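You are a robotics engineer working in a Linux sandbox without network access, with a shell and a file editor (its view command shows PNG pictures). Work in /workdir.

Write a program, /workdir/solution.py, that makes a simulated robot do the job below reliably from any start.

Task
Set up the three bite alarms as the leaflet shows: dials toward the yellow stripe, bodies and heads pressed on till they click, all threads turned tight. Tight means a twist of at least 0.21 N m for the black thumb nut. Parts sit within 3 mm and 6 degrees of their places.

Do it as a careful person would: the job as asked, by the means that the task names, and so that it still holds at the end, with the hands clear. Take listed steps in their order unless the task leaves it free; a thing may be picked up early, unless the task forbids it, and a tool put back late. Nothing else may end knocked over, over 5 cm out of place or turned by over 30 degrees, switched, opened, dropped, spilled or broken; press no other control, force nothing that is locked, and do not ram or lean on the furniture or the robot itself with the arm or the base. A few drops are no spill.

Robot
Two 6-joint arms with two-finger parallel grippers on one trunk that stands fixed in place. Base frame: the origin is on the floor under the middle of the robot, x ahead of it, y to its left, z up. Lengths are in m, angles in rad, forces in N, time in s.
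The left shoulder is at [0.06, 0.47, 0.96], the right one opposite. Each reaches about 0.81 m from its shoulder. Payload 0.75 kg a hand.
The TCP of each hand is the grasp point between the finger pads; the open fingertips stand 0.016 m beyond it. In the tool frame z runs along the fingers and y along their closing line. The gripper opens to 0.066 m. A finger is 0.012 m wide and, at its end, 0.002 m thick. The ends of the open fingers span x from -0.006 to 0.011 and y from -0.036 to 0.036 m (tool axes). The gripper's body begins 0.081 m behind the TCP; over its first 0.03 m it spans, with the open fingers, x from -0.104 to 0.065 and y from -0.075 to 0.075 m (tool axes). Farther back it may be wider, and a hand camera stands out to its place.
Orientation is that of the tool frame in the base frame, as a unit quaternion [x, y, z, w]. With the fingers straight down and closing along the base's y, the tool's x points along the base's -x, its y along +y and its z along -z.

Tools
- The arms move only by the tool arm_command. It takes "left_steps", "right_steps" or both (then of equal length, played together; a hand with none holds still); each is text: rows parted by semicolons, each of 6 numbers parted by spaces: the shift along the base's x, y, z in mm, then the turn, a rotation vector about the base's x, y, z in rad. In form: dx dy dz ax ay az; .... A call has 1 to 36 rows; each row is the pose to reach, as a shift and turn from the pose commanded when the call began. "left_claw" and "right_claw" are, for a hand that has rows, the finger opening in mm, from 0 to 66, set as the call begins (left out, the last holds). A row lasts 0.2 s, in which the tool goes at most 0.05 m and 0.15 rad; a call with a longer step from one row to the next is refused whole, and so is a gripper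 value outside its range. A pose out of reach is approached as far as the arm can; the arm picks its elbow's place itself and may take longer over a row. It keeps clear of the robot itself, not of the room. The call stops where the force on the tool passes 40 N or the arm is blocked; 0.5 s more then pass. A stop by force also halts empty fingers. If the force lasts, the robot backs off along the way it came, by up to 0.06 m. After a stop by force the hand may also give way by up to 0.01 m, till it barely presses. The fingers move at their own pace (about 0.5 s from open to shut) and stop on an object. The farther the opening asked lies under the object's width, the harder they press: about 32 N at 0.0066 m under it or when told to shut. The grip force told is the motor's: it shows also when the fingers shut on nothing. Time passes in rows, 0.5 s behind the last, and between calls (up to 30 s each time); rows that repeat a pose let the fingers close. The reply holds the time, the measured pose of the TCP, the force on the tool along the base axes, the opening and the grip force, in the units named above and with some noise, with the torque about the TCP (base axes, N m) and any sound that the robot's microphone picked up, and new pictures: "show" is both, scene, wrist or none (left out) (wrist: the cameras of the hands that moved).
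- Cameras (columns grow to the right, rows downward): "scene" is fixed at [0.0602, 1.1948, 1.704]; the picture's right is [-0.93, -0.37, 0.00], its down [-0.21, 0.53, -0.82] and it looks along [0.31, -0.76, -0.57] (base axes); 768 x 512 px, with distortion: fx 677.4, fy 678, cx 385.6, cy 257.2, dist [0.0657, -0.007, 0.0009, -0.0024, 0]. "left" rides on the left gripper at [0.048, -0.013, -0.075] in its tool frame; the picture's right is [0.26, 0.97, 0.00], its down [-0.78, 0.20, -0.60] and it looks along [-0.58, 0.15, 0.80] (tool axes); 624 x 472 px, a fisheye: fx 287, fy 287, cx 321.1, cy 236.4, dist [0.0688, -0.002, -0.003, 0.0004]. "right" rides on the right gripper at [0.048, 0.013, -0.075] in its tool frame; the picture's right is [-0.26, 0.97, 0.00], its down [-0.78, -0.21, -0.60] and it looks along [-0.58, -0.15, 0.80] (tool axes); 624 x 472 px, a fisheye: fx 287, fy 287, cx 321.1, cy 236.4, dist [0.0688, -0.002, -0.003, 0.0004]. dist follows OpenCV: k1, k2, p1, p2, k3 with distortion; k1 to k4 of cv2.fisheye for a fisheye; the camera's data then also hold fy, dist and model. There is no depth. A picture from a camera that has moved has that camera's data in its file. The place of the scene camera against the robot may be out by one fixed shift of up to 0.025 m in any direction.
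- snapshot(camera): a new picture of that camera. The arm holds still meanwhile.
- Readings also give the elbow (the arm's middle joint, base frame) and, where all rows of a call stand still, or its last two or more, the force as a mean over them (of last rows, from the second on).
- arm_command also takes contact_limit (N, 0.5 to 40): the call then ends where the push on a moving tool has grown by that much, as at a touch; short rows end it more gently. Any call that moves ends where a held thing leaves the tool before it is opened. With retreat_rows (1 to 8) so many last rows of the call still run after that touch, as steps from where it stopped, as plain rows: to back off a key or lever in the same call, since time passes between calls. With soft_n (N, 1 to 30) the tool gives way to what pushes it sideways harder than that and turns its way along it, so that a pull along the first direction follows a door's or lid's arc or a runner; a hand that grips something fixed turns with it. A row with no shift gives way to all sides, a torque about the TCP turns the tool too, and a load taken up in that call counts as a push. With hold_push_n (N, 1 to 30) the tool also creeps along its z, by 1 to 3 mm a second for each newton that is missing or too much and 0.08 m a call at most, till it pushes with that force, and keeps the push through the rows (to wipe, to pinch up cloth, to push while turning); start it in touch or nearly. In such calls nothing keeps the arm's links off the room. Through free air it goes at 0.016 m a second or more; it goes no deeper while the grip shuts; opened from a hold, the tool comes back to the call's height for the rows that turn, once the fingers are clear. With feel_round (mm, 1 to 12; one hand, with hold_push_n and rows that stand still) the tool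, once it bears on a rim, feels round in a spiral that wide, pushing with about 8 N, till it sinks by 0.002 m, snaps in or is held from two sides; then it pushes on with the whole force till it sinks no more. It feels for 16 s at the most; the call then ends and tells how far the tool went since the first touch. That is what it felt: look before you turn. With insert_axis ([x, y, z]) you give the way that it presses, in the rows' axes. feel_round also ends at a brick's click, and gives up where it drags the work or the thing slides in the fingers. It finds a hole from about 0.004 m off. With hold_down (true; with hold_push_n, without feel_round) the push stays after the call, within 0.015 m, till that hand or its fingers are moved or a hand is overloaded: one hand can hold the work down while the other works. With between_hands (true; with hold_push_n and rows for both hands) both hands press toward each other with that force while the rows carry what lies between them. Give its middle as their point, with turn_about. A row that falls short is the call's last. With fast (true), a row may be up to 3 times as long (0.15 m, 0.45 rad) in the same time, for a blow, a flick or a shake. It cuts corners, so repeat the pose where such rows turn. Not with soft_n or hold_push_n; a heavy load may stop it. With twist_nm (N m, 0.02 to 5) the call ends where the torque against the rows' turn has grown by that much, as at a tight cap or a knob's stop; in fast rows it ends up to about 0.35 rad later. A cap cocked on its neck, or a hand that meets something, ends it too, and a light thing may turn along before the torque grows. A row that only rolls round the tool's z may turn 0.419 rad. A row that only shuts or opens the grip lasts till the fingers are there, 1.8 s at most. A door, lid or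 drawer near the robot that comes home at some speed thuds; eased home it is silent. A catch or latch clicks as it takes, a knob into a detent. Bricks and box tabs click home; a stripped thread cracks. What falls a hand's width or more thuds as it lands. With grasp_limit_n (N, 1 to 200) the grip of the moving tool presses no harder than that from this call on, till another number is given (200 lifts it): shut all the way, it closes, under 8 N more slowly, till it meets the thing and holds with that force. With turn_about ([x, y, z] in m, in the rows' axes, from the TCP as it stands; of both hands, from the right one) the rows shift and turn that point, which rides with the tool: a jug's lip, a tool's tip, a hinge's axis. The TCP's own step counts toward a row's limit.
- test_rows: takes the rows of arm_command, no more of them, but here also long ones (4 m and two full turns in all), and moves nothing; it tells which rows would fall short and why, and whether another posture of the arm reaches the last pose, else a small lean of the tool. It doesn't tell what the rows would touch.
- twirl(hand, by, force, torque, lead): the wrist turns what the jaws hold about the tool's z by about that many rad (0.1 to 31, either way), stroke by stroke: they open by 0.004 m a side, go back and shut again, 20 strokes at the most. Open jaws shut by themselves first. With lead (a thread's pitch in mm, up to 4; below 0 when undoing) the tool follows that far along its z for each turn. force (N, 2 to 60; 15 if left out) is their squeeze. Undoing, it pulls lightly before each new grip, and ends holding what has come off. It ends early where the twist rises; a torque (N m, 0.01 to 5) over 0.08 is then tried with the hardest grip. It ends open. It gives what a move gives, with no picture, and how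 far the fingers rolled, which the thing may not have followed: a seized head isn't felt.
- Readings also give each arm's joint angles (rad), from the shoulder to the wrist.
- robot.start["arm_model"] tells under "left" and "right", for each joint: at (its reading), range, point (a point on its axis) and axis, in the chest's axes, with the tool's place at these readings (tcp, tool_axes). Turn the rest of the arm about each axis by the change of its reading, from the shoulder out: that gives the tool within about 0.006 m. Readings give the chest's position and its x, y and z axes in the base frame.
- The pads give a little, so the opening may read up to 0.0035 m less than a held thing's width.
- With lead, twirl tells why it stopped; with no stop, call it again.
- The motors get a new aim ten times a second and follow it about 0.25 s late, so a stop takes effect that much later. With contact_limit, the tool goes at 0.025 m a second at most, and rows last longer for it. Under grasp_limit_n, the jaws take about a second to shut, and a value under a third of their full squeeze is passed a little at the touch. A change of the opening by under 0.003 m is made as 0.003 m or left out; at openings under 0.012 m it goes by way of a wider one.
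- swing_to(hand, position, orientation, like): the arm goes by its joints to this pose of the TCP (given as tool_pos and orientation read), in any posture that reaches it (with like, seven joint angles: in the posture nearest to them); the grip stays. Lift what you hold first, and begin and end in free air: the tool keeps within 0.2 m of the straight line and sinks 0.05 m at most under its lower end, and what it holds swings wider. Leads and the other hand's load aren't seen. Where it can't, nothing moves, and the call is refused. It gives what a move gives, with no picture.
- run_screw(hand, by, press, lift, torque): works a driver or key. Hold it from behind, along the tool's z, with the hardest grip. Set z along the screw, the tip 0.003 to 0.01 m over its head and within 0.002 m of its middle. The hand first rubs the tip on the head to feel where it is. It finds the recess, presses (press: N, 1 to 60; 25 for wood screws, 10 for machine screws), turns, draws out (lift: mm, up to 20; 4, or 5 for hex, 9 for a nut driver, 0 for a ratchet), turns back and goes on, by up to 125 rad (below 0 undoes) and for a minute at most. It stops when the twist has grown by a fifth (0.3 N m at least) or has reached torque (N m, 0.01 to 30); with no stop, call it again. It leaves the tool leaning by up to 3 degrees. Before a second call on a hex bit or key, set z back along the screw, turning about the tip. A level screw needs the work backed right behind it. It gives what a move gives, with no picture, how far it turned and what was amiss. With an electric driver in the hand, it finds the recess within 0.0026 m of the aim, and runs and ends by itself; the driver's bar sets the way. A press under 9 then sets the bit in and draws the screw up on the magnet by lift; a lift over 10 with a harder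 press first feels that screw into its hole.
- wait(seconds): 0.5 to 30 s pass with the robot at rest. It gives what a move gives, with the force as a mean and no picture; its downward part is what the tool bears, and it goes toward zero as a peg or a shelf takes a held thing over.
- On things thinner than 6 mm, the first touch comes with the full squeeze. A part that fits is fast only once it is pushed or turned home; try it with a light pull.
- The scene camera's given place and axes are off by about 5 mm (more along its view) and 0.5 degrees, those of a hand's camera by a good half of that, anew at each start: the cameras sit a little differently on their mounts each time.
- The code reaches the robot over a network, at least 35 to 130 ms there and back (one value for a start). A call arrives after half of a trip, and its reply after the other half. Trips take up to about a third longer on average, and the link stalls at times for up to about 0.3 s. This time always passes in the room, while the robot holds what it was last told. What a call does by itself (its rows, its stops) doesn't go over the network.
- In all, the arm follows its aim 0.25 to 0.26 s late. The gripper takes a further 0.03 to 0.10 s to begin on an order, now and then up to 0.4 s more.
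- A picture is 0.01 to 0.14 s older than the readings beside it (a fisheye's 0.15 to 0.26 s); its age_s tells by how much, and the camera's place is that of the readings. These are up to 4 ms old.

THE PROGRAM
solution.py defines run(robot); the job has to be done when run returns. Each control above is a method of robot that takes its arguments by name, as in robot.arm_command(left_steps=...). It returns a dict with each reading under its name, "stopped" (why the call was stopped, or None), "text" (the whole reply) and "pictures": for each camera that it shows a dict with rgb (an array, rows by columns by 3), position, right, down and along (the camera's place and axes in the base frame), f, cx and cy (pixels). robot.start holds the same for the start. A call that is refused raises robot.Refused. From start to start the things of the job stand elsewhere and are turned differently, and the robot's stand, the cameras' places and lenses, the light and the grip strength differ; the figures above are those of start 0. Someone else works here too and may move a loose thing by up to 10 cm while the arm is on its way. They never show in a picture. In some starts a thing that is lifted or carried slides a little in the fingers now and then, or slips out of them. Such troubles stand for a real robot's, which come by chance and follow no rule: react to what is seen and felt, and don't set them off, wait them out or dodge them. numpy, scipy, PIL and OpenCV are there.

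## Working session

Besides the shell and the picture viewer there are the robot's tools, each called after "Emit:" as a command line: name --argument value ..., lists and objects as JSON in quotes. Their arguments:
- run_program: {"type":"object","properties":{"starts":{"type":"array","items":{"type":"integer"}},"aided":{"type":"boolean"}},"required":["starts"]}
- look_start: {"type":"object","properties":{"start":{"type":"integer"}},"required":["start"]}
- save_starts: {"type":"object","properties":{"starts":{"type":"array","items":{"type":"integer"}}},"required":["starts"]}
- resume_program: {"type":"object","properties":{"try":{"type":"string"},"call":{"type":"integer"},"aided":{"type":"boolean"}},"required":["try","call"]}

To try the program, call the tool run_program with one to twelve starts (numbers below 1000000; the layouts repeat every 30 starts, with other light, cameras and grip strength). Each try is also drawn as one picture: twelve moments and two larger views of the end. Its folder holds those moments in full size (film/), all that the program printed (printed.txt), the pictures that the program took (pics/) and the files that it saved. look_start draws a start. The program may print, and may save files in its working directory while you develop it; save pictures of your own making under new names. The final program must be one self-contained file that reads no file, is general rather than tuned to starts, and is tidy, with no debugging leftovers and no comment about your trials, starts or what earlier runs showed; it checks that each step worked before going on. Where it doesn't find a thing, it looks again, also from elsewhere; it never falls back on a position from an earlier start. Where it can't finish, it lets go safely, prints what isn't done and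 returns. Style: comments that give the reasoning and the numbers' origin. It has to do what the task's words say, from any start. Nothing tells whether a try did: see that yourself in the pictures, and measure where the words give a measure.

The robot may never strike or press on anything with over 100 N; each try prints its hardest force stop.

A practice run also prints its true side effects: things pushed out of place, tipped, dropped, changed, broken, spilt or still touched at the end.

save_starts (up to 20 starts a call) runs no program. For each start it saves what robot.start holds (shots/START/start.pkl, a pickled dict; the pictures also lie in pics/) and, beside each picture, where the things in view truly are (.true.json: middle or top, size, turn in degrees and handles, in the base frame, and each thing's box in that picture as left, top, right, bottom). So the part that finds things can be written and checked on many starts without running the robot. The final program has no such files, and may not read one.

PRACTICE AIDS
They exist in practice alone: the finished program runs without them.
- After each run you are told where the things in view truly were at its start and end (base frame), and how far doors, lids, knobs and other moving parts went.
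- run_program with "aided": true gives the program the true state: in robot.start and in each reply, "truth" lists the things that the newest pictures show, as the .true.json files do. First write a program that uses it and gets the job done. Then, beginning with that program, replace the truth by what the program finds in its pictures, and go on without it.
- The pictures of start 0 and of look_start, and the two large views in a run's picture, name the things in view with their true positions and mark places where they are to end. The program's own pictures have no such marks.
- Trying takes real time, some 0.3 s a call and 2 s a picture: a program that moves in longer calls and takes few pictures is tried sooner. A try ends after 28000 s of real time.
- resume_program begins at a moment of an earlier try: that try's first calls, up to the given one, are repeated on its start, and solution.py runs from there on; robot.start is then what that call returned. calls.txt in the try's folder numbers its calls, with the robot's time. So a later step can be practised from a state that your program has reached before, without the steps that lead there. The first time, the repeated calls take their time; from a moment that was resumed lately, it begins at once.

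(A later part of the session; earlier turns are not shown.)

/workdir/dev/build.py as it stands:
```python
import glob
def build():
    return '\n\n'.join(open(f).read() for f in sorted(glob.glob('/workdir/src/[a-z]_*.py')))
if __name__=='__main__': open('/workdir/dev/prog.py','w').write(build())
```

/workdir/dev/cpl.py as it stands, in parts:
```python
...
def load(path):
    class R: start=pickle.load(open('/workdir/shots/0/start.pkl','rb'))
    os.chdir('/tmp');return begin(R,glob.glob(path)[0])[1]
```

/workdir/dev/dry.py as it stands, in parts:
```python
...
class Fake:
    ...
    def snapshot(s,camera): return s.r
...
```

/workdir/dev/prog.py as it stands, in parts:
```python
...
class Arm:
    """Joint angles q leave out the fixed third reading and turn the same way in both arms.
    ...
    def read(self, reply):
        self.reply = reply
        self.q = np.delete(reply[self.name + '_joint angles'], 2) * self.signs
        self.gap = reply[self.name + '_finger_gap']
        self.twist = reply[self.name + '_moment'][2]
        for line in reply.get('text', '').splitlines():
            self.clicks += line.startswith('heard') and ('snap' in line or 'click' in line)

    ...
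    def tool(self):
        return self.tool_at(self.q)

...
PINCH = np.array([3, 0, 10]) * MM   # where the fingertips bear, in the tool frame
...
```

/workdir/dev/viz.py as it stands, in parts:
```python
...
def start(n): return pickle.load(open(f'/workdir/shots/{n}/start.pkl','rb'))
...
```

```bash
cd /workdir; cat src/c_things.py; python - <<'E'
import json
for n in (411,412,415,417,419,420,422,423,425):
    d=json.load(open(f'runs/040_start153/pics/{n}_left.json'))
    print(n,[round(x,4) for x in d['position']])
E
```

```text
# ---------------------------------------------------------------------------
# The hand and the parts.  All sizes are in mm and were measured in close-up
# pictures.  A part's x is its thin side; dials and stripe lie toward -x.
# ---------------------------------------------------------------------------

POSTS_Y = (70, -70)                                   # sockets, and holes in the bar
PEGS_Y = {'red': 140, 'green': 0, 'blue': -140}       # pegs on the bar

# One finger as three convex pieces in the tool frame, y counted from its pad.
FINGER = (
    ((8.3, 0, 16.5), (-1.8, 0, 16.5), (8.3, 1.5, 16.5), (-1.8, 1.5, 16.5),
     (-28.5, 7.3, -58), (18, 6, -40), (19.8, 27.4, -42), (-20, 28, -58)),
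    ((21, 6.3, -42), (25, 7, -48), (23, 7.6, -56), (18, 8, -62), (-28.5, 7.3, -58),
     (-20, 28, -58), (21, 31, -42), (25, 31, -48), (23, 31, -56), (18, 31, -62)),
    cuboid((-23, 18.5), (7.8, 31), (-85, -58)))


def on_finger(corners, side, gap):
    return (np.array(corners, float) + (0, gap / 2 / MM, 0)) * (1, side, 1)


def finger_outline(gap):
    """The fingers' edges that their own camera sees against the room."""
    shape = Shape()
    for side in (-1, 1):
        front, back, heel, outer, knuckle = on_finger(
            ((8.3, 0, 16.5), (-1.8, 0, 16.5), (-27.2, 7, -55), (8.3, 1.5, 16.5), (19.8, 27.4, -42)),
            side, gap)
        inside = (front + back + heel + knuckle) / 4
        for a, b, part, weight in ((front, back, (0.15, 0.85), 3), (back, heel, (0.04, 0.9), 1),
                                   (outer, knuckle, (0.05, 0.6), 1)):
            normal = unit(np.array([48, 0, -75]) - a)
            shape.edge(a + part[0] * (b - a), a + part[1] * (b - a), (normal, -normal),
                       unit(inside - (a + b) / 2), ('black', 'black'), weight=weight)
    return shape.done()


@functools.lru_cache(None)
def fingers(gap_mm):
    """The fingers as solids, a little too large, so that no edge of theirs is taken for a part's."""
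    shape = Shape()
    for side, corners in itertools.product((-1, 1), FINGER):
        shape.solid(on_finger(corners, side, gap_mm * MM), swell=0.8)
    return shape.done()


@functools.lru_cache(None)
def hand(gap_mm):
    """All that rides with the tool: fingers, camera, the gripper's body as given, and the wrist."""
    shape = Shape()
    for side, corners in itertools.product((-1, 1), FINGER):
        shape.solid(on_finger(corners, side, gap_mm * MM), swell=0)
    shape.solid(cuboid((30, 66), both(33), (-81, -68)), swell=0)
    shape.solid(cuboid((-104, 65), both(75), (-111, -81)), swell=0)
    shape.solid(cuboid((-104, 50), both(50), (-230, -111)), swell=0)
    return shape.done()


def plate_shape():
    shape = Shape(4.0)
    shape.solid(cuboid(both(49.6), both(129.4), (0, 8)), 'plain', weight=0.5)
    stripe = level((-45.7, -30.9), both(95.2), 8)
    shape.patch(stripe, EZ, 'yellow', 'plain')
    shape.spacing = 2.0
    for y in POSTS_Y:
        # A socket is as grey as the plate; its dark hole shows best.
        shape.solid(cuboid(both(13.8), (y - 13.8, y + 13.8), (8, 39.6)), 'plain', weight=0.4)
        shape.patch(level(both(8.2), (y - 8.2, y + 8.2), 39.6), EZ, 'black', 'plain')
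    shape.blob(stripe, 'yellow')
    return shape.done()


def post_shape():
    shape = Shape(rounding=0.3)
    # The lowest 24 mm count less, as the block hides them at first.
    shape.solid(cuboid(both(8), both(8), (0, 24)), 'dull', lambda m: m[2] < 23.9, weight=0.35)
    shape.solid(cuboid(both(8), both(8), (24, 100)), 'dull', lambda m: m[2] > 24.1)
    shape.solid(disc(3.9, (100, 127), sides=16), 'any', lambda m: 101 < m[2] < 126, weight=0.5)
    for a, b in zip(*[np.roll(disc(3.1, [128], sides=8), k, 0) for k in (0, 1)]):
        shape.edge(a, b, (EZ, unit((a + b) * (1, 1, 0))), -unit((a + b) * (1, 1, 0)), ('any', 'any'), True)
    shape.blob(cuboid(both(8), both(8), (24, 100)), 'black')
    return shape.done()


def block_shape():
    """The wooden stand that the posts come in."""
    shape = Shape(4.0)
    shape.solid(cuboid(both(25), both(60), (0, 30)), 'any')
    return shape.done()


def bar_shape():
    shape = Shape(3.0)
    shape.solid(cuboid(both(13), both(174.5), (0, 13.8)), 'plain', weight=0.5)
    for colour, y in PEGS_Y.items():
        for side in (-1, 1):
            shape.patch(level(both(10), (y + side * 13, y + side * 29.1), 13.8), EZ, colour, 'plain')
            shape.patch(facing(side * 13, (y - 30, y + 30), (1.5, 12.1)), side * EX, colour, 'plain')
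        shape.solid(cuboid(both(5.25), (y - 5.25, y + 5.25), (13.8, 27)), 'plain', weight=0.4)
    for y in POSTS_Y:
        shape.patch(disc(4.9, [13.8], (0, y), 10), EZ, 'black', 'plain')
    for colour, side in itertools.product(('green', 'red', 'blue'), (-1, 1)):
        shape.blob(level(both(10), PEGS_Y[colour] + side * np.array([13, 29]), 13.8), colour)
    return shape.done()


def nut_shape():
    shape = Shape(1.5, merit=0.58, rounding=1)   # any dark spot looks a little like a nut
    knob = disc(15, (4.5, 17.1))
    shape.solid(knob, 'dull')
    shape.solid(disc(9, (0, 4.5), sides=16), 'black', lambda m: m[2] < 4.4, weight=0.3)
    for z, normal in ((17.1, EZ), (0, -EZ)):
        shape.patch(disc(4.3, [z], sides=10), normal, 'dull', 'dull', weight=0.3)
    shape.blob(knob, 'dull')
    return shape.done()


def body_shape(colour):
    shape = Shape(rounding=1)
    case = cuboid(both(16), both(22), (0, 62.7))
    shape.solid(case, colour)
    shape.rounding = 0
    shape.solid(cuboid(both(12.5), both(17.55), (62.7, 66.6)), 'plain', lambda m: m[2] > 66.5, weight=0.4)
    shape.patch(level(both(12.5), both(17.55), 62.7), EZ, 'plain', colour, weight=0.4)
    shape.patch(level(both(9.8), both(14.2), 66.6), EZ, 'any', 'plain', weight=0.3)
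    shape.patch(facing(-16.8, both(15), (8.4, 54.6)), -EX, 'plain', colour)
    shape.solid(cuboid((-19.5, -17.5), both(12), (37, 46)))   # the two dials
    shape.blob(case, colour, 'black')
    return shape.done()


def battery_shape():
    shape = Shape(merit=0.37, rounding=0.5)   # its orange stands out little from the wood
    top = cuboid(both(8.65), both(13.1), (28.4, 44.5))
    shape.solid(top, 'orange', lambda m: m[2] > 28.5)
    shape.solid(cuboid(both(8.65), both(13.1), (0, 28.4)), 'dull', lambda m: 0.1 < m[2] < 28.3)
    for side in (-1, 1):
        shape.patch(facing(side * 8.65, both(13.1), (3, 28.4)), side * EX, 'dull', 'orange', (0, 2))
        for z, down in ((28.4, -EZ), (3, EZ)):
            shape.edge((-8.65, side * 13.1, z), (8.65, side * 13.1, z), (side * EY,) * 2, down,
                       ('dull', 'orange'))
    shape.solid(cuboid(both(4), both(11), (44.5, 48)))
    shape.blob(top, 'orange')
    return shape.done()


def head_shape(colour):
    shape = Shape(merit=0.52, rounding=1)
    shape.solid(cuboid(both(16), both(22), (0, 33.3)), colour)
    shape.rounding = 0
    for side in (-1, 1):
        ear = np.r_[cuboid(both(8.5), (side * 6.3, side * 21.9), [33.3]),
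                    cuboid(both(8.5), (side * 16.1, side * 21.9), [60.2])]
        shape.solid(ear, colour, lambda m: m[2] > 33.4, weight=0.5)
    shape.blob(np.vstack(shape.corners) / MM, colour)
    shape.solid(cuboid(both(6), both(7), (33.3, 44)))   # the roller between the ears
    return shape.done()
411 [0.4475, 0.1022, 0.7873]
412 [0.4805, 0.0983, 0.7661]
415 [0.4803, 0.0995, 0.7654]
417 [0.4803, 0.1028, 0.7679]
419 [0.4806, 0.1029, 0.7675]
420 [0.48, 0.1031, 0.7673]
422 [0.4801, 0.1031, 0.7671]
423 [0.4796, 0.104, 0.7672]
425 [0.4797, 0.104, 0.7671]
```

```bash
cd /workdir; ls runs/040_start153/film; cat /tmp/w/nt4.py; cat dev/mk.sh; cat dev/replay.py
```

```text
00_0s.png
01_53s.png
02_101s.png
03_174s.png
04_254s.png
05_363s.png
06_498s.png
07_690s.png
08_907s.png
09_1123s.png
10_1316s.png
11_1493s.png
import re,glob,sys,numpy as np
for f in sorted(glob.glob('runs/%s_*/notes.txt'%sys.argv[1])):
    s=open(f).read()
    for side in('left','right'):
        m=re.search(r'== %s nut.*?(?=\n\s*\d+ == |\Z)'%side,s,re.S)
        if not m: continue
        S=[]
        for l in m[0].splitlines():
            a=re.search(r'stroke Mz (\S+) gap (\S+) (\w+) ?(.*)',l);b=re.search(r'  nut \[\s*\S+\s+\S+\s+(\S+)\s*\] \w+ \S+(?: (\S+) (\S+))?$',l)
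            if a: S.append([float(a[1]),'T' if 'torque' in a[4] else 'F' if 'force' in a[4] else 'X' if a[4] else '',None,None,a[3][0]])
            if b and S: S[-1][2]=b[3] and float(b[3]);S[-1][3]=float(b[1])
        if not S or S[-1][2] is None: continue
        end=S[-1][2];k=len(S)-1
        while k>0 and S[k-1][2] is not None and abs((S[k-1][2]-end+180)%360-180)<16: k-=1
        fmt=lambda x:'%s%d%s'%('L' if x[4]=='l' else '',round(x[0]*100),x[1])
        print(f[9:-10],side[0],'| free short',' '.join(fmt(x) for x in S[:k] if x[4]=='s'),'| tight(%d)'%((S[k][2]-end+180)%360-180),' '.join(fmt(x) for x in S[k:]))
#!/bin/bash
# mk.sh [checkpoint [until]] : dev solution with the logging harness
cd /workdir; python dev/build.py
cat > solution.py <<F
import sys;sys.path.insert(0,'/workdir/dev')
from harness import main
def run(robot): main(robot,'${1:+/workdir/$1}' or None,'$2' or None)
F
"""Feeds the program a logged run's replies from a checkpoint up to a call, then the live robot."""
import pickle, glob, json, numpy as np, harness, prog
from PIL import Image
class Replay:
    def __init__(s,robot,run,first,last):
        s.r=robot;s.start=robot.start;s.Refused=robot.Refused
        C=pickle.load(open(run+'/log.pkl','rb'))['calls']
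        files=iter(sorted(f for f in glob.glob(run+'/pics/*.png') if '/000_' not in f))
        for c in C: c['files']={p:next(files) for p in c['pics']}
        s.q=[c for c in C if first<c['n']<=last]
    def __getattr__(s,name):
        def call(**k):
            if not s.q: return getattr(s.r,name)(**k)
            c=s.q.pop(0);assert c['name']==name,(c['n'],name)
            if c['k']!=k: harness.note('differs')
            return dict(c['r'],pictures={p:dict(json.load(open(f[:-3]+'json')),rgb=np.array(Image.open(f).convert('RGB'))) for p,f in c['files'].items()})
        return call
def main(robot,run,cp,last,until):
    run='/workdir/runs/'+run
    harness.main(Replay(robot,run,int(cp[3:6]),last),run+'/'+cp,until)
```

View /workdir/runs/040_start153/film.png

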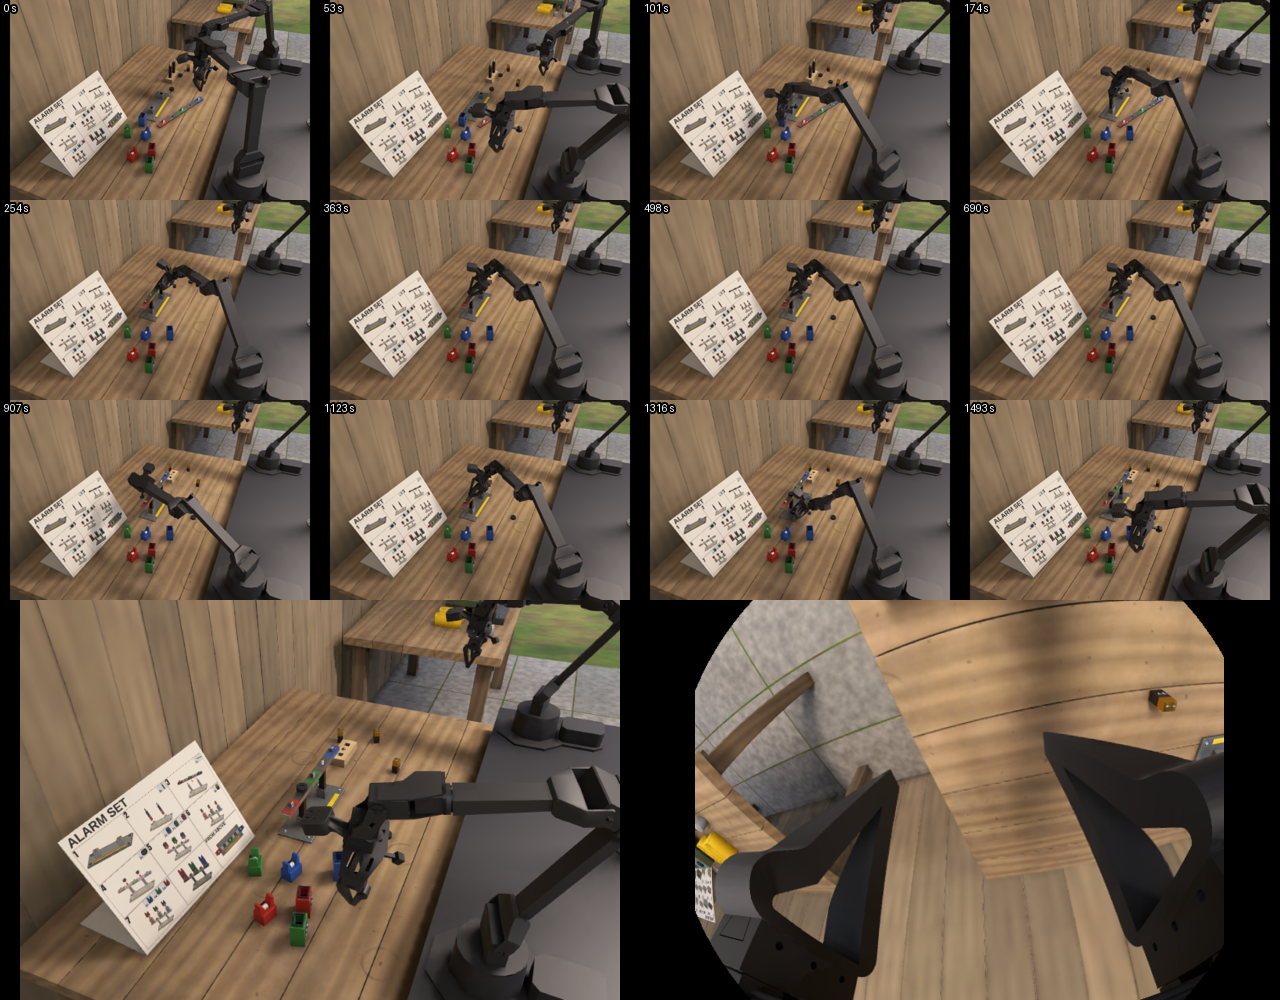

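```bash
cd /workdir; cat dev/harness.py; grep -n -A32 "== left nut" runs/039_start113/notes.txt | cut -c1-190 | tail -22; grep -n -m1 -B8 -A10 "stroke" runs/039_start113/notes.txt | cut -c1-190
```

```text
"""Dev wrapper: counts calls, logs every call and every look, saves checkpoints."""
import pickle, copy, time, io, sys, traceback, os
import numpy as np
import prog
from prog import *
np.set_printoptions(suppress=True,linewidth=200,precision=1)
class Link:
    Refused=Exception
    def __init__(s,robot,n=0): s.r,s.n,s.start,s.calls=robot,n,robot.start,[];s.Refused=getattr(robot,'Refused',Exception);s.wait=0;s.last=robot.start;s.clock=0;s.truth=[];s.known={}
    def __getattr__(s,name):
        if name.startswith('__'): raise AttributeError(name)
        def call(**k):
            t=time.time();r=getattr(s.r,name)(**k);s.n+=1;s.wait+=time.time()-t
            s.calls.append(dict(n=s.n,name=name,k=k,pics=list(r.get('pictures',{})),r={a:b for a,b in r.items() if a!='pictures'}));s.last=r;s.clock=r.get('clock',s.clock)
            if r.get('truth'): s.truth=r['truth']['things'] if isinstance(r['truth'],dict) else r['truth']
            if 'twist_nm' in k:
                h='left' if 'left_steps' in k else 'right';note('  stroke Mz %.2f gap %.1f'%(r[h+'_moment'][2],r[h+'_finger_gap']*1000),'short' if abs(float(k[h+'_steps'].split()[-1]))<.5 else 'long',(r['stopped'] or '')[:75])
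            elif r['stopped'] and 'sank and bears' not in r['stopped']: note('STOP',r['stopped'][:150])
            if 'out of reach' in r['text']: note('REACH',[l[-110:] for l in r['text'].splitlines() if 'out of reach' in l])
            [note('HEARD',l) for l in r['text'].splitlines() if l.startswith('heard')]
            return r
        return call
    def __reduce__(s): return (type(None),())
LINK=None;LOOKS=[];T0=time.time()
def note(*a):
    with open('notes.txt','a') as f: f.write('%3d '%LINK.n+' '.join(str(x) for x in a)+'\n')
prog.print=lambda *a:(note('PRINT',*a),print(*a))
def mm(v): return np.r_[v[:3]*1000,np.degrees(v[3:])].round(1)
def force(arm): return np.array(arm.reply.get(arm.name+'_mean force',arm.reply[arm.name+'_ft_force']))
def wrapm(cls,name):
    def deco(f):
        g=getattr(cls,name);setattr(cls,name,lambda *a,**k:f(g,*a,**k));return f
    return deco
def truth(room,t,pose):
    '''the true entry nearest to this estimate'''
    key={'post':'post','bar':'bar','nut':'nut','battery':'battery'}.get(t.name,t.name.replace(' ',' alarm '))
    c=[x for x in LINK.truth if x['name'].endswith(key)];m=pose@t.shape.middle+TABLE*EZ
    x=min(c,key=lambda x:np.linalg.norm(m-x['centre']),default=None)
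    return x if x and (t.colour or np.linalg.norm(m-x['centre'])<.04) else None
RISE={'post':.064,'bar':.014,'nut':.0085,'battery':.024,'body':.033,'head':.030}
def true_off(H,arm,place):
    t=arm.load;k=t.name.split()[-1];pose=arm.tool@arm.grip;x=truth(H.room,t,pose)
    if not x: return ''
    b=place.base;y0=.1 if H.room.plate.pose.p[1]>.075 else .05
    if b is H.room.plate: seat=np.array([.59,y0,.74])+place.seat.p
    else:
        bx=truth(H.room,b,b.pose) or LINK.known.get(b)
        if not bx: return ''
        seat=np.array(bx['centre'])-RISE[b.name.split()[-1]]*EZ+turn(((bx['yaw']+90)*DEG if k=='body' else 0)*EZ)@place.seat.p
    off=np.array(x['centre'])-RISE[k]*EZ-seat;est=pose@(RISE[k]*EZ)-place.pose@(RISE[k]*EZ)
    return 'TRUE %s err %s t%s'%((off*1000).round(),((est-off)*1000).round(),x['tilt'])
@wrapm(Room,'see')
def see(g,room,arm,*a,**k):
    before={t:(t.pose,t.doubted) for t in room.things};grip=arm.grip if arm.load else None
    g(room,arm,*a,**k)
    for t,(p,d) in before.items():
        if t.held or not p: continue
        if p and t.pose and np.linalg.norm(t.pose.p-p.p)>.012: note('  MOVED',t.name,p.p*1000,mm(t.pose-p),'%.2f'%t.match)
        elif t.doubted and not d and not t.place: note('  doubt',t.name,'%.2f'%t.match)
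    for t in room.things:
        if t.pose and not t.held and t is not room.plate: LINK.known[t]=truth(room,t,t.pose) or LINK.known.get(t)
    if grip:
        d=(arm.grip@Pose(grip.inv@PINCH))-(grip@Pose(grip.inv@PINCH))
        if np.linalg.norm(d[:3])>.003 or angle_of(d)>4 or arm.load.state!='seen': note('  SLID',mm(d),'gap %.1f'%(arm.gap*1000),arm.load.state,'%.2f'%arm.load.match)
    LOOKS.append(dict(n=LINK.n,truth=LINK.truth,arm=arm.name,eye=arm.eye,tool=arm.tool,mount=arm.mount,gap=arm.gap,balance=arm.balance,q=arm.q,errors=arm.errors.copy(),
        load=room.things.index(arm.load) if arm.load else None,grip=arm.grip,block=room.block.pose,
        things=[(t.name,t.pose,t.held,t.state,t.match) for t in room.things]))
@wrapm(Fitter,'offset')
def offset(g,H,arm,place):
    off=g(H,arm,place);f=sys._getframe(2);note('  '+f.f_code.co_name,*[f.f_locals['attempt'].__name__] if 'attempt' in f.f_locals else (),mm(off),'F',force(arm),'m%.2f'%arm.load.match,'base',place.base.state,'%.2f'%place.base.match,true_off(H,arm,place));return off
@wrapm(Hands,'take')
def take(g,H,arm,thing,grasp):
    note('take',thing.name,arm.name,grasp.heading,grasp.tilt,grasp.height,(thing.pose.p*1000).round());g(H,arm,thing,grasp)
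    note('  took gap %.1f'%(arm.gap*1000),mm(arm.grip-grasp.pose.inv),'m%.2f'%thing.match)
@wrapm(Hands,'put_down')
def put_down(g,H,arm,spot):
    t=arm.load;g(H,arm,spot);note('  put',(spot.p*1000).round(),mm(t.pose-spot),t.state,'%.2f'%t.match)
@wrapm(Fitter,'leave')
def leave(g,H,arm,place,**k):
    t=arm.load
    try: g(H,arm,place,**k)
    finally: note('  left',mm(t.pose-place.pose),t.state,'%.2f'%t.match)
@wrapm(Fitter,'sweep')
def sweep(g,H,arm,nut):
    r=g(H,arm,nut);note('  sweep',r[0].tilt,r[0].heading,r[-1].heading);return r
@wrapm(Hands,'identify')
def identify(g,H,thing):
    g(H,thing);x=truth(H.room,thing,thing.pose)
    note('FOUND',thing.name,((thing.pose@thing.shape.middle)*1000).round(),'up',thing.pose.R[2].round(2),'z',thing.pose.R[:,2].round(2),'m%.2f'%thing.match,thing.state,thing.doubted,x and (x['centre'],x['yaw'],x['tilt']))
@wrapm(Hands,'look')
def look(g,H,arm,**k):
    g(H,arm,**k);f=sys._getframe(2)
    if f.f_code.co_name=='stroke': n=f.f_locals['nut'];x=truth(H.room,n,n.pose);note('  nut',mm(n.pose-n.place.pose)[:3],n.state,'%.2f'%n.match,*((x['centre'][2],x['yaw']) if x else ()))
UNTIL=[None]
@wrapm(Job,'insist')
def insist(g,H,name,*a):
    H.__dict__.setdefault('done',[])
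    if name in H.done: return
    if name==UNTIL[0]: raise SystemExit
    note('==',name,'clock %.0f real %.0f wait %.0f'%(LINK.clock,time.time()-T0,LINK.wait));g(H,name,*a);H.done.append(name);checkpoint(H,name);end()
def checkpoint(job,name):
    keep=[a.reply for a in job.arms];sh=[(t.shape,t.grasps,t.rescues) for t in job.room.things]
    job.room.sight=None
    for a in job.arms: a.picture=None;a.reply={k:v for k,v in a.reply.items() if k!='pictures'}
    for t in job.room.things: t.shape=t.grasps=t.rescues=None
    pickle.dump((LINK.n,job),open('cp_%03d_%s.pkl'%(LINK.n,name.replace(' ','_')),'wb'))
    for a,r in zip(job.arms,keep): a.reply=r
    for t,x in zip(job.room.things,sh): t.shape,t.grasps,t.rescues=x
def begin(robot,cp=None):
    global LINK
    LINK=Link(robot)
    if not cp: return LINK,Job(LINK)
    LINK.n,job=pickle.load(open(cp,'rb'))
    job.room.robot=LINK;job.__dict__.setdefault('fruitless',0)
    for a in job.arms: a.robot=LINK
    fresh=Room.__new__(Room)
    _m=Room.mount_camera;Room.mount_camera=lambda *a:None
    class R: start=pickle.load(open('/workdir/shots/0/start.pkl','rb'))
    fresh.__init__(R);Room.mount_camera=_m
    for a,b in zip(job.room.things+[job.room.block]+job.arms,fresh.things+[fresh.block]+fresh.arms):
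        for k,v in vars(b).items():
            if k in('shape','grasps','rescues') or not hasattr(a,k): setattr(a,k,v)
    return LINK,job
def end():
    pickle.dump(dict(looks=LOOKS,calls=LINK.calls),open('log.pkl','wb'))
def main(robot,cp=None,until=None):
    UNTIL[0]=until;link,job=begin(robot,cp)
    try:
        _J=prog.Job
        def made(robot): prog.Job=_J;return job
        prog.Job=made
        prog.run(link)
    except SystemExit: pass
    except Exception: note(traceback.format_exc());print(traceback.format_exc()[-400:])
    note('== end clock %.0f real %.0f wait %.0f'%(LINK.clock,time.time()-T0,LINK.wait));end()
@wrapm(Sight,'orient')
def orient(g,s,things):
    e=s.eye;g(s,things);note('  ORIENT',len(things),mm(s.eye-e))
44- 98   stroke Mz 0.23 gap 28.4 long 
45-100   nut [-0.6 -0.6  5.9] seen 0.84 0.875 -86.0
46-102   stroke Mz 0.10 gap 28.7 long 
47-106   stroke Mz 0.28 gap 28.7 long 
48-108   nut [-0.5 -0.6  4.9] seen 0.86 0.874 24.0
49-110   stroke Mz -0.03 gap 28.7 short 
50-114   stroke Mz 0.23 gap 28.7 long 
51-116   nut [-0.6 -0.7  4.7] seen 0.84 0.874 -121.0
52-118   stroke Mz 0.19 gap 28.7 long 
53-122   stroke Mz 0.15 gap 28.4 long 
54-126   stroke Mz 0.07 gap 28.1 long 
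55-128   nut [-0.6 -0.8  3.4] seen 0.85 0.873 -138.0
56-130   stroke Mz 0.23 gap 28.1 long 
57-134   stroke Mz 0.23 gap 28.7 long 
58-138   stroke Mz 0.09 gap 28.7 long 
59-140   nut [-0.6 -0.7  2. ] seen 0.87 0.871 -154.0
60-142   stroke Mz 0.22 gap 28.7 long 
61-144   nut [-0.6 -0.7  1.4] seen 0.86 0.871 80.0
62-146   stroke Mz 0.23 gap 28.4 long 
63-148   nut [-0.7 -0.7  1.1] seen 0.89 0.87 -46.0
64-150   stroke Mz 0.55 gap 27.4 long 
65-152   nut [-0.7 -0.7  1.1] seen 0.87 0.87 -88.0
30- 63   seat [-0.4  0.8  2.  -0.2  0.  -0.1] F [-10.2  10.3  16.8] m0.74 base seen 0.81 TRUE [1. 0. 0.] err [-1.  1.  2.] t1
31- 64   seat [-0.4  0.8  2.  -0.3  0.1 -0.1] F [-6.5  6.8 22.2] m0.74 base seen 0.81 TRUE [1. 0. 0.] err [-1.  1.  2.] t1
32- 66   left [-0.6  0.7  0.4 -0.1 -0.3  0. ] seen 0.71
33- 66 == left nut clock 240 real 336 wait 199
34- 66 take nut left -60 40 12.5 [ 358. -148.   -0.]
35- 70   took gap 28.7 [ 0.3  0.2  0.2 -0.   0.8 -0.5] m0.84
36- 72   enter peck [-0.9 -0.5  7.9  0.2  0.1  0.3] F [-1.   1.3  5.2] m0.83 base seen 0.85 TRUE [0. 0. 8.] err [-1. -0.  0.] t0
37- 74   sweep 45 30 -95
38: 78   stroke Mz 0.24 gap 28.7 long 
39- 82   stroke Mz 0.22 gap 28.7 long 
40- 86   stroke Mz 0.18 gap 28.4 long 
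41- 88   nut [-0.5 -0.5  7. ] seen 0.86 0.877 -72.0
42- 90   stroke Mz 0.18 gap 28.1 long 
43- 94   stroke Mz 0.19 gap 28.1 long 
44- 98   stroke Mz 0.23 gap 28.4 long 
45-100   nut [-0.6 -0.6  5.9] seen 0.84 0.875 -86.0
46-102   stroke Mz 0.10 gap 28.7 long 
47-106   stroke Mz 0.28 gap 28.7 long 
48-108   nut [-0.5 -0.6  4.9] seen 0.86 0.874 24.0
```

```bash
cd /workdir; cat src/i_planning.py
```

```text
# ---------------------------------------------------------------------------
# Planning: which hand takes a thing how, and by which way it travels
# ---------------------------------------------------------------------------

class Grasp:
    """The tool's pose in a thing's frame, and the thing's width between the fingers.

    The fingers may come up to it by a `skew` off square; shutting, they turn it square.
    """

    def __init__(self, height, width, heading, tilt, skew=0):
        self.height, self.heading, self.tilt = height, heading, tilt
        self.pose = Pose(height * MM * EZ, pointing(tilt * DEG, heading * DEG)) @ Pose(-PINCH)
        self.approach = upright(0, 0, 0, skew * DEG) @ self.pose
        self.width = width * MM
        self.opening = min(self.width + 0.022 + abs(skew) / 3 * MM, OPEN)

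    def askew(self, skew):
        return Grasp(self.height, self.width / MM, self.heading, self.tilt, skew)


def grasps(heights, widths, tilts):
    """Grasps at these heights (mm), with the width (mm) for each heading, at these tilts (degrees)."""
    return [Grasp(height, width, heading, tilt) for height in heights
            for heading, width in widths.items() for tilt in tilts]


def shortfall(value, good):
    return max(0.0, 1 - value / good) ** 2


class Space:
    """The free room for an arm's hand among these points of the things."""

    def __init__(self, arm, points):
        self.arm, self.points = arm, points

    def clearance(self, tool, gap, load=None):
        """Distance of the hand from the things; with a load, also of that and from the table."""
        near = self.points[np.linalg.norm(self.points - tool @ (0, 0, -0.08), axis=1) < 0.28]
        shape = hand(round(gap / MM))
        # The fingertips may come right down to the table.
        least = (tool @ shape.cloud[shape.cloud[:, 2] < 0])[:, 2].min()
        if len(near):
            least = min(least, shape.distance(tool.inv @ near))
        if load:
            pose = tool @ self.arm.grip
            least = min(least, (pose @ load.shape.cloud)[:, 2].min(),
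                        load.shape.distance(pose.inv @ self.points))
        return least

    def strain(self, tool):
        """A cost for holding this pose: high near a straight elbow or wrist, endless beyond."""
        q = self.arm.joints(tool)
        # Nearer to straight than this, the robot's own solver falls short of the rows.
        if q is None or q[2] - CRANK < 0.3 or q[4] < 0.3:
            return np.inf
        # A wrist nearer than 0.22 m brings the gripper's body, wider toward -x, against the robot's own.
        if (tool @ [(0, 0, -HAND), (-0.07, 0, -HAND)])[:, 0].min() < 0.22:
            return np.inf
        # A hard press needs an aim about 0.07 rad beyond where the shoulder stands.
        spare = np.abs(self.arm.limits - q[:, None]).min() - 0.07
        return (6 * shortfall(q[2] - CRANK, 0.8) + 3 * shortfall(q[4], 0.8) + 2 * shortfall(spare, 0.12)
                + 4 * (spare < 0) + 0.1 * q[3] ** 2 + 0.02 * q[5] ** 4)

    def cost(self, pose, hold, opening, rise):
        """What it costs to take or leave a thing at `pose`, with a straight way `rise` above it."""
        tool = pose @ hold
        cost = self.strain(tool)
        if cost == np.inf:
            return cost
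        cost = max(cost, self.strain(tool + rise * EZ))
        # The camera should see the thing's foot: the picture ends 0.8 rad from its middle.
        _, down, ahead = (tool @ self.arm.mount).inv @ (pose.p - 0.01 * EZ)
        cost += 4 * ramp(math.atan2(-down, ahead), 0.65, 0.95)
        # The leaflet stands behind the parts, so the hand had best not reach far past them.
        cost += 4 * ramp((tool @ hand(66).cloud)[:, 0].max(), 0.70, 0.76)
        for where in (tool, backed(tool), tool + rise * EZ):
            if cost < np.inf:
                clearance = self.clearance(where, opening)
                cost += 2 * shortfall(clearance, 0.02) if clearance > 0.003 else np.inf
        return cost if self.strain(backed(tool)) < np.inf else np.inf

    def route(self, goal, gap):
        """Joint angles to pass on the way to the angles `goal`, if possible 15 mm clear of everything."""
        arm = self.arm
        ends = [arm.tool, arm.tool_at(goal)]
        leeway = [self.clearance(end, gap, arm.load) for end in ends]

        @functools.lru_cache(None)
        def margin(a, b):
            """By how much the straight joint move keeps its distance; near the ends less will do."""
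            a, b = np.array(a), np.array(b)
            count = int(np.abs(b - a).max() / 0.04) + 2
            tools = [arm.tool_at(q) for q in np.linspace(a, b, count)]
            return min(self.clearance(tool, gap, arm.load) - min(
                0.015, *(room - 0.002 + 0.15 * np.linalg.norm(tool.p - end.p)
                         for room, end in zip(leeway, ends))) for tool in tools)

        def detours(end, q):
            inward, back = unit((arm.shoulder - end.p) * (1, 1, 0)), unit(end.R[:, 2] * (-1, -1, 0))
            for shift in [up * EZ + far * inward for up, far in (
                    (0.04, 0), (0.02, 0.05), (0.08, 0.03), (0.03, 0.12), (0.14, 0.08), (0.12, 0.2),
                    (0.22, 0.15))] + [0.01 * EZ + 0.06 * back, 0.04 * EZ + 0.1 * back]:
                if self.strain(end + shift) < np.inf:
                    yield tuple(arm.joints(end + shift))
            yield tuple(q)

        routes = sorted(([tuple(arm.q), a, b, tuple(goal)] for a in detours(ends[0], arm.q)
                         for b in detours(ends[1], goal)),
                        key=lambda route: np.linalg.norm(np.diff(route, axis=0), axis=1).sum())
        for least, route in itertools.product((0, -0.004, -0.008), routes):
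            if all(margin(*leg) >= least for leg in (route[0:2], route[2:4], route[1:3])):
                return [np.array(b) for a, b in zip(route, route[1:]) if a != b]
        raise Trouble('no free way')


def backed(tool):
    """Where the open hand stands before a grasp and after letting go: 45 mm back along its fingers."""
    return tool @ Pose(-0.045 * EZ)


def from_above(tool):
    """Whether the fingers point down more than level, and close about level."""
    return tool.R[2, 2] < -0.25 and abs(tool.R[2, 1]) < 0.55


def options(arms, points, thing, pose, rise, skew=0):
    """(cost, arm, grasp) for each way to hold the thing at this pose, the cheapest first.

    A skew costs more across a thing's wide side, where the fingers tend to jam on its corners.
    """
    usable = [grasp.askew(skew) if skew else grasp
              for grasp in (thing.rescues if pose.lean > 0.5 else thing.grasps)
              if from_above(pose @ grasp.pose)]
    found = [(Space(arm, points).cost(pose, grasp.approach, grasp.opening, rise)
              + thing.misses[arm, grasp.heading] + abs(skew) * grasp.width / 0.08, arm, grasp)
             for arm in arms for grasp in usable]
    return sorted((option for option in found if option[0] < np.inf), key=lambda option: option[0])


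def ways_to_take(arms, points, thing):
    """The options where the thing stands.  At the end of the arm's reach there may be only skew ones."""
    found = options(arms, points, thing, thing.pose, thing.lift)
    if not found or found[0][0] > 9:
        for skew in thing.skews:
            found += options(arms, points, thing, thing.pose, thing.lift, skew)
    return sorted(found, key=lambda option: option[0])


def varied(found):
    """Of the four best pairs of arm and heading, the cheapest option and two with other tilts."""
    kinds = {}
    for option in found:
        same = kinds.setdefault((option[1], option[2].heading), [])
        if len(same) < 3 and all(abs(option[2].tilt - other[2].tilt) >= 15 for other in same):
            same.append(option)
    return sum(list(kinds.values())[:4], [])


def in_middle(point):
    """From 0 to 1: how far a point is in the strip that both arms reach, where they hand things over."""
    return ramp(abs(point[1]), 0.25, 0.15)


def free_spots(points, thing, half_width, rest=UPRIGHT, yaws=(-25, 0, 25)):
    """Poses on the table in front of the stand, with room for the fingers around them."""
    rows = np.arange(0.025 - half_width, 0.03 + half_width, 0.05)
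    rest = rest + (rest.R @ thing.shape.middle) * (-1, -1, 0)
    for x, y in itertools.product((0.33, 0.38, 0.43, 0.48), rows):
        if np.linalg.norm(points[:, :2] - (x, y), axis=1).min() > min(thing.shape.radius / 2, 0.02) + 0.03:
            for yaw in yaws:
                spot = upright(x, y, 0, yaw * DEG) @ rest
                if thing.shape.distance(spot.inv @ points) > 0.02:
                    yield spot


def best_at(spot, found, points, weight=1):
    """The option that costs least if its grasp must also serve at this spot."""
    return min(((weight * cost + Space(arm, points).cost(spot, grasp.pose, grasp.opening, 0.03), arm, grasp)
                for cost, arm, grasp in found), key=lambda option: option[0], default=(np.inf, None, None))


def cheapest(carries, thing):
    return min(carries, key=lambda carry: carry[0], default=(np.inf, thing, None, None, None))


def plan(room, thing, places, rise):
    """The next carry toward one of `places`: (cost, thing, arm, grasp, where it ends).

    No hand reaches both the far parts and all of the stand, and a grasp steep enough to get
    between other parts is too steep for the stand.  The thing is then put down on the way.
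    """
    points = room.points([thing])
    takes = ways_to_take(room.arms, points, thing)
    leaves = {place: options(room.arms, points, thing, place, rise) for place in places}
    # Placing needs the better posture, so it counts twice.
    plans = [(first + 2 * last, thing, arm, grasp, place) for first, arm, grasp in takes for place in places
             for last, other, same in leaves[place] if other is arm and same is grasp]
    leaves = sorted(sum(leaves.values(), []), key=lambda option: option[0])
    direct = min((carry[0] for carry in plans), default=np.inf)
    if takes and leaves and direct > takes[0][0] + 2 * leaves[0][0] + thing.risk:
        for spot in free_spots(points, thing, 0.225):
            first, arm, grasp = best_at(spot, varied(takes), points)
            if first < np.inf:
                last = best_at(spot, varied(leaves), points, 2)[0]
                plans.append((first + last + thing.risk, thing, arm, grasp, spot))
    return cheapest(plans, thing)


def plan_upright(room, thing):
    """A carry, as above, that stands a fallen thing up, or else lays it where that can be done."""
    points = room.points([thing])
    takes = options(room.arms, points, thing, thing.pose, thing.lift)
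    points = np.vstack([points, room.finished_stand()])
    plans = []
    for rest in thing.rests[:5]:
        fitting = [option for option in takes if from_above(rest @ option[2].pose)][:12]
        # With these tilts the fingers point down both before and after the thing is stood up.
        later = [(4, arm, grasp) for arm in room.arms for grasp in thing.rescues
                 if grasp.tilt in (40, 60) and from_above(rest @ grasp.pose)]
        spots = free_spots(points, thing, 0.425, rest, range(-180, 180, 30)) if fitting else ()
        for spot in sorted(spots, key=lambda spot: np.linalg.norm(spot.p - thing.pose.p))[:200]:
            cost, arm, grasp = best_at(spot, fitting, points)
            if cost < np.inf:
                cost += best_at(spot, later, points)[0] if rest.lean else abs(wrap(spot.yaw, thing.period))
                plans.append((cost, thing, arm, grasp, spot))
    return cheapest(plans, thing)


def plan_aside(room, thing, other):
    """A carry, as above, to a spot where the thing is easy to take and out of the way to `other`."""
    points = room.points([thing])
    takes = varied(ways_to_take(room.arms, points, thing))
    points = np.vstack([points, room.finished_stand()])
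    ways = options(room.arms, room.points(room.loose()), other, other.pose, other.lift)[:6]
    reserved = np.vstack([points] + [other.pose @ backed(way[2].pose) @ hand(66).cloud for way in ways])
    # Most parts go onto the stand with the fingers about 55 degrees off upright.
    later = [(0, arm, grasp) for arm in room.arms for grasp in thing.grasps
             if grasp.heading == 0 and grasp.tilt == 55]
    plans = []
    for spot in free_spots(reserved[reserved[:, 2] < 0.12], thing, 0.425) if takes else ():
        first, arm, grasp = best_at(spot, takes, points)
        plans.append((first + min(best_at(spot, later, points)[0], 3) + 2 * in_middle(spot.p),
                      thing, arm, grasp, spot))
    return cheapest(plans, thing)
```

```bash
cd /workdir; cat > solution.py <<'E'
def run(robot):
    s = robot.start
    print([(k, s[k]) for k in ('clock', 'left_tool_pos', 'left_orientation', 'left_finger_gap', 'left_ft_force', 'left_joint angles')])
    r = robot.snapshot(camera='left')
    for t in r.get('truth', []):
        if 'nut' in str(t.get('name')):
            print(t)
E
```

```text
(no output)
```

Emit:
resume_program --try "040_start153" --call 96 --aided true

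```text
start 153: the program ran to its end; ended at 347 s after 1 calls; force stops 0; side effects: bz nut0 is still touched; picture: runs/044_start153/film.png
truly, at the start (base frame, m): square post middle [0.61, -0.218, 0.81], turned -90.0 degrees; square post middle [0.61, -0.282, 0.81], turned -90.0 degrees; buzz bar middle [0.439, 0.049, 0.754], turned -114.0 degrees; alarm battery middle [0.427, -0.232, 0.764], turned -93.0 degrees; alarm battery middle [0.655, -0.337, 0.764], turned -67.0 degrees; alarm battery middle [0.54, -0.382, 0.764], turned -64.0 degrees; black thumb nut middle [0.564, -0.126, 0.748], turned -110.0 degrees; black thumb nut middle [0.566, -0.295, 0.748], turned -72.0 degrees; red alarm body middle [0.464, 0.394, 0.773], turned -72.0 degrees; red alarm head middle [0.538, 0.444, 0.77], turned -106.0 degrees; green alarm body middle [0.442, 0.469, 0.773], turned -75.0 degrees; green alarm head middle [0.63, 0.32, 0.77], turned -67.0 degrees; blue alarm body middle [0.596, 0.219, 0.773], turned -83.0 degrees; blue alarm head middle [0.54, 0.302, 0.77], turned -104.0 degrees
truly, at the end (base frame, m): square post middle [0.59, -0.02, 0.812], turned 180.0 degrees; square post middle [0.59, 0.12, 0.812], turned 0.0 degrees; buzz bar middle [0.591, 0.049, 0.862], turned -90.0 degrees; alarm battery middle [0.427, -0.232, 0.764], turned -93.0 degrees; alarm battery middle [0.54, -0.382, 0.764], turned -64.0 degrees; black thumb nut middle [0.591, 0.12, 0.882], turned -109.0 degrees; black thumb nut middle [0.566, -0.295, 0.748], turned -72.0 degrees; red alarm body middle [0.464, 0.394, 0.773], turned -72.0 degrees; red alarm head middle [0.538, 0.444, 0.77], turned -106.0 degrees; green alarm body middle [0.442, 0.469, 0.773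], turned -75.0 degrees; green alarm head middle [0.63, 0.32, 0.77], turned -67.0 degrees; blue alarm body middle [0.43, 0.257, 0.773], turned -65.0 degrees; blue alarm head middle [0.54, 0.302, 0.77], turned -104.0 degrees; leaflet middle [0.803, 0.414, 0.873], turned -94.0 degrees
[('clock', 347.1), ('left_tool_pos', [0.5858, 0.1084, 0.892]), ('left_orientation', [-0.226, 0.907, 0.081, 0.347]), ('left_finger_gap', 0.0282), ('left_ft_force', [-7.4, 7.7, -1.9]), ('left_joint angles', [0.803, 1.03, 0.0, 0.618, -0.717, 1.321, 1.412])]
{'name': 'black thumb nut', 'centre': [0.591, 0.12, 0.882], 'size': [0.03, 0.03, 0.017], 'yaw': -109.0, 'tilt': 0, 'foot_top_z': [0.873, 0.89]}
{'name': 'black thumb nut', 'centre': [0.566, -0.295, 0.748], 'size': [0.03, 0.03, 0.017], 'yaw': -72.0, 'tilt': 0, 'foot_top_z': [0.74, 0.757]}
```

```bash
cd /workdir; cp /tmp/solution_040.py solution.py; cat > /tmp/w/first.py <<'E'
import sys,glob,pickle,re;sys.path.insert(0,'/workdir/dev')
import numpy as np, harness, prog
from prog import *
class R: start=pickle.load(open('/workdir/shots/0/start.pkl','rb'))
arms={n:Arm(R,n) for n in('left','right')}
for f in sorted(glob.glob('runs/03[789]_*/log.pkl')):
    L=pickle.load(open(f,'rb'));C=L['calls'];out=[];last=-99;row=[]
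    for i,c in enumerate(C):
        if 'twist_nm' not in c['k']: continue
        h='left' if 'left_steps' in c['k'] else 'right';a=arms[h]
        lk=[l for l in L['looks'] if l['n']<c['n'] and l['arm']==h]
        if not lk: continue
        lk=lk[-1];a.errors=lk['errors'];a.anchor=lk['q']
        z=[]
        for x in (C[i-1],c): a.read(x['r']);z.append((a.tool@PINCH)[2]*1000)
        if c['n']-last>12:
            row=[];out.append((h,row))
        last=c['n'];row.append(z[1]-z[0])
    for h,row in out: print(f[5:-8],h[0],np.round(row[:3],1),'later mean %.1f'%np.mean(row[3:10]) if len(row)>4 else '')
E
python /tmp/w/first.py
```

```text
Traceback (most recent call last):
  File "/tmp/w/first.py", line 19, in <module>
    for h,row in out: print(f[5:-8],h[0],np.round(row[:3],1),'later mean %.1f'%np.mean(row[3:10]) if len(row)>4 else '')
                      ~~~~~^^^^^^^^^^^^^^^^^^^^^^^^^^^^^^^^^^^^^^^^^^^^^^^^^^^^^^^^^^^^^^^^^^^^^^^^^^^^^^^^^^^^^^^^^^^^^
  File "/workdir/dev/harness.py", line 27, in <lambda>
    prog.print=lambda *a:(note('PRINT',*a),print(*a))
                          ~~~~^^^^^^^^^^^^
  File "/workdir/dev/harness.py", line 26, in note
    with open('notes.txt','a') as f: f.write('%3d '%LINK.n+' '.join(str(x) for x in a)+'\n')
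                                                    ^^^^^^
AttributeError: 'NoneType' object has no attribute 'n'
```

```bash
cd /workdir; cat > /tmp/w/first.py <<'E'
import sys,glob,pickle,re;sys.path.insert(0,'/workdir/dev')
import numpy as np, prog
from prog import *
np.set_printoptions(suppress=True,precision=1)
class R: start=pickle.load(open('/workdir/shots/0/start.pkl','rb'))
arms={n:Arm(R,n) for n in('left','right')}
for f in sorted(glob.glob(sys.argv[1]+'/log.pkl')):
    L=pickle.load(open(f,'rb'));C=L['calls'];out=[];last=-99;row=[]
    for i,c in enumerate(C):
        if 'twist_nm' not in c['k']: continue
        h='left' if 'left_steps' in c['k'] else 'right';a=arms[h]
        lk=[l for l in L['looks'] if l['n']<c['n'] and l['arm']==h]
        if not lk: continue
        lk=lk[-1];a.errors=lk['errors'];a.anchor=lk['q']
        z=[]
        for x in (C[i-2],C[i-1],c): a.read(x['r']);z.append((a.tool@PINCH)[2]*1000)
        if c['n']-last>12:
            row=[];out.append((h,row))
        last=c['n'];row.append((z[1]-z[0],z[2]-z[0]))
    print(f[5:-8],*['| %s first shut %4.1f end %4.1f; later %4.1f %4.1f'%(h[0],*row[0],*np.mean(row[1:8],0)) for h,row in out if len(row)>4])
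E
python /tmp/w/first.py 'runs/03[1-9]_*'
```

```text
032_start102 | l first shut -0.5 end -0.7; later  0.4 -1.0 | r first shut  4.4 end  0.4; later -5.3 -10.9
036_start102 | l first shut  0.2 end  5.5; later  1.0 -1.0 | r first shut  1.0 end  0.2; later  1.2 -0.5
036_start12 | l first shut  0.0 end -1.3; later  1.2 -1.3 | r first shut  7.1 end -0.8; later  3.4 -0.4
036_start14 | l first shut  0.7 end  0.2; later  0.3 -0.6 | r first shut  5.5 end -0.2; later  1.4  0.2
036_start19 | l first shut  7.4 end -2.1; later  1.2 -1.5 | r first shut  1.9 end -1.3; later  0.5 -1.1
036_start20 | l first shut  1.6 end  1.5; later  0.7 -0.1 | r first shut  0.6 end -0.3; later  0.2 -0.0
036_start21
036_start23 | l first shut  0.3 end  0.3; later  0.5  0.2 | r first shut 16.5 end -0.3; later  2.2  0.7
036_start26 | l first shut  6.1 end -2.3; later  1.4 -2.7 | r first shut  2.9 end -0.1; later  0.1  0.2
036_start27 | l first shut  1.0 end -1.8; later -0.3 -2.7 | r first shut  0.4 end -0.1; later  0.1 -0.8
036_start29 | l first shut  1.2 end -2.6; later  0.9 -2.4 | r first shut  1.0 end  0.9; later  1.4 -0.2
037_start21
038_start21
039_start110 | l first shut  0.1 end  0.4; later  1.7  0.2 | r first shut  1.0 end -0.4; later  0.2 -0.8
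039_start111 | l first shut  2.0 end  0.0; later  0.3 -1.3 | r first shut  1.6 end  0.9; later  1.2  0.4
039_start112 | l first shut  8.0 end  1.2; later  1.7  0.3 | r first shut  0.3 end  0.4; later  1.1 -0.3
039_start113 | l first shut  0.1 end -0.1; later  0.7  0.2 | r first shut  0.1 end -0.6; later  1.2  0.1
039_start114 | l first shut  0.7 end  0.3; later  1.2 -0.6 | r first shut -0.1 end -1.0; later  1.0  0.2
039_start115 | l first shut  0.0 end -1.7; later  1.0 -1.1 | r first shut  4.0 end  1.2; later  2.9  1.2
039_start116 | l first shut  0.7 end -1.8; later  0.4 -2.2 | r first shut -1.0 end  0.4; later  0.8 -0.3
039_start117 | l first shut  0.3 end -2.0; later -0.4 -2.0 | r first shut  1.3 end  0.8; later  0.7 -0.5
039_start118 | l first shut -3.3 end -3.9; later  1.1 -0.9 | r first shut  0.2 end  0.1; later  0.8 -0.9
039_start119 | l first shut  5.6 end -1.3; later  1.5 -0.4 | r first shut  1.7 end  0.3; later  1.9 -0.7
```

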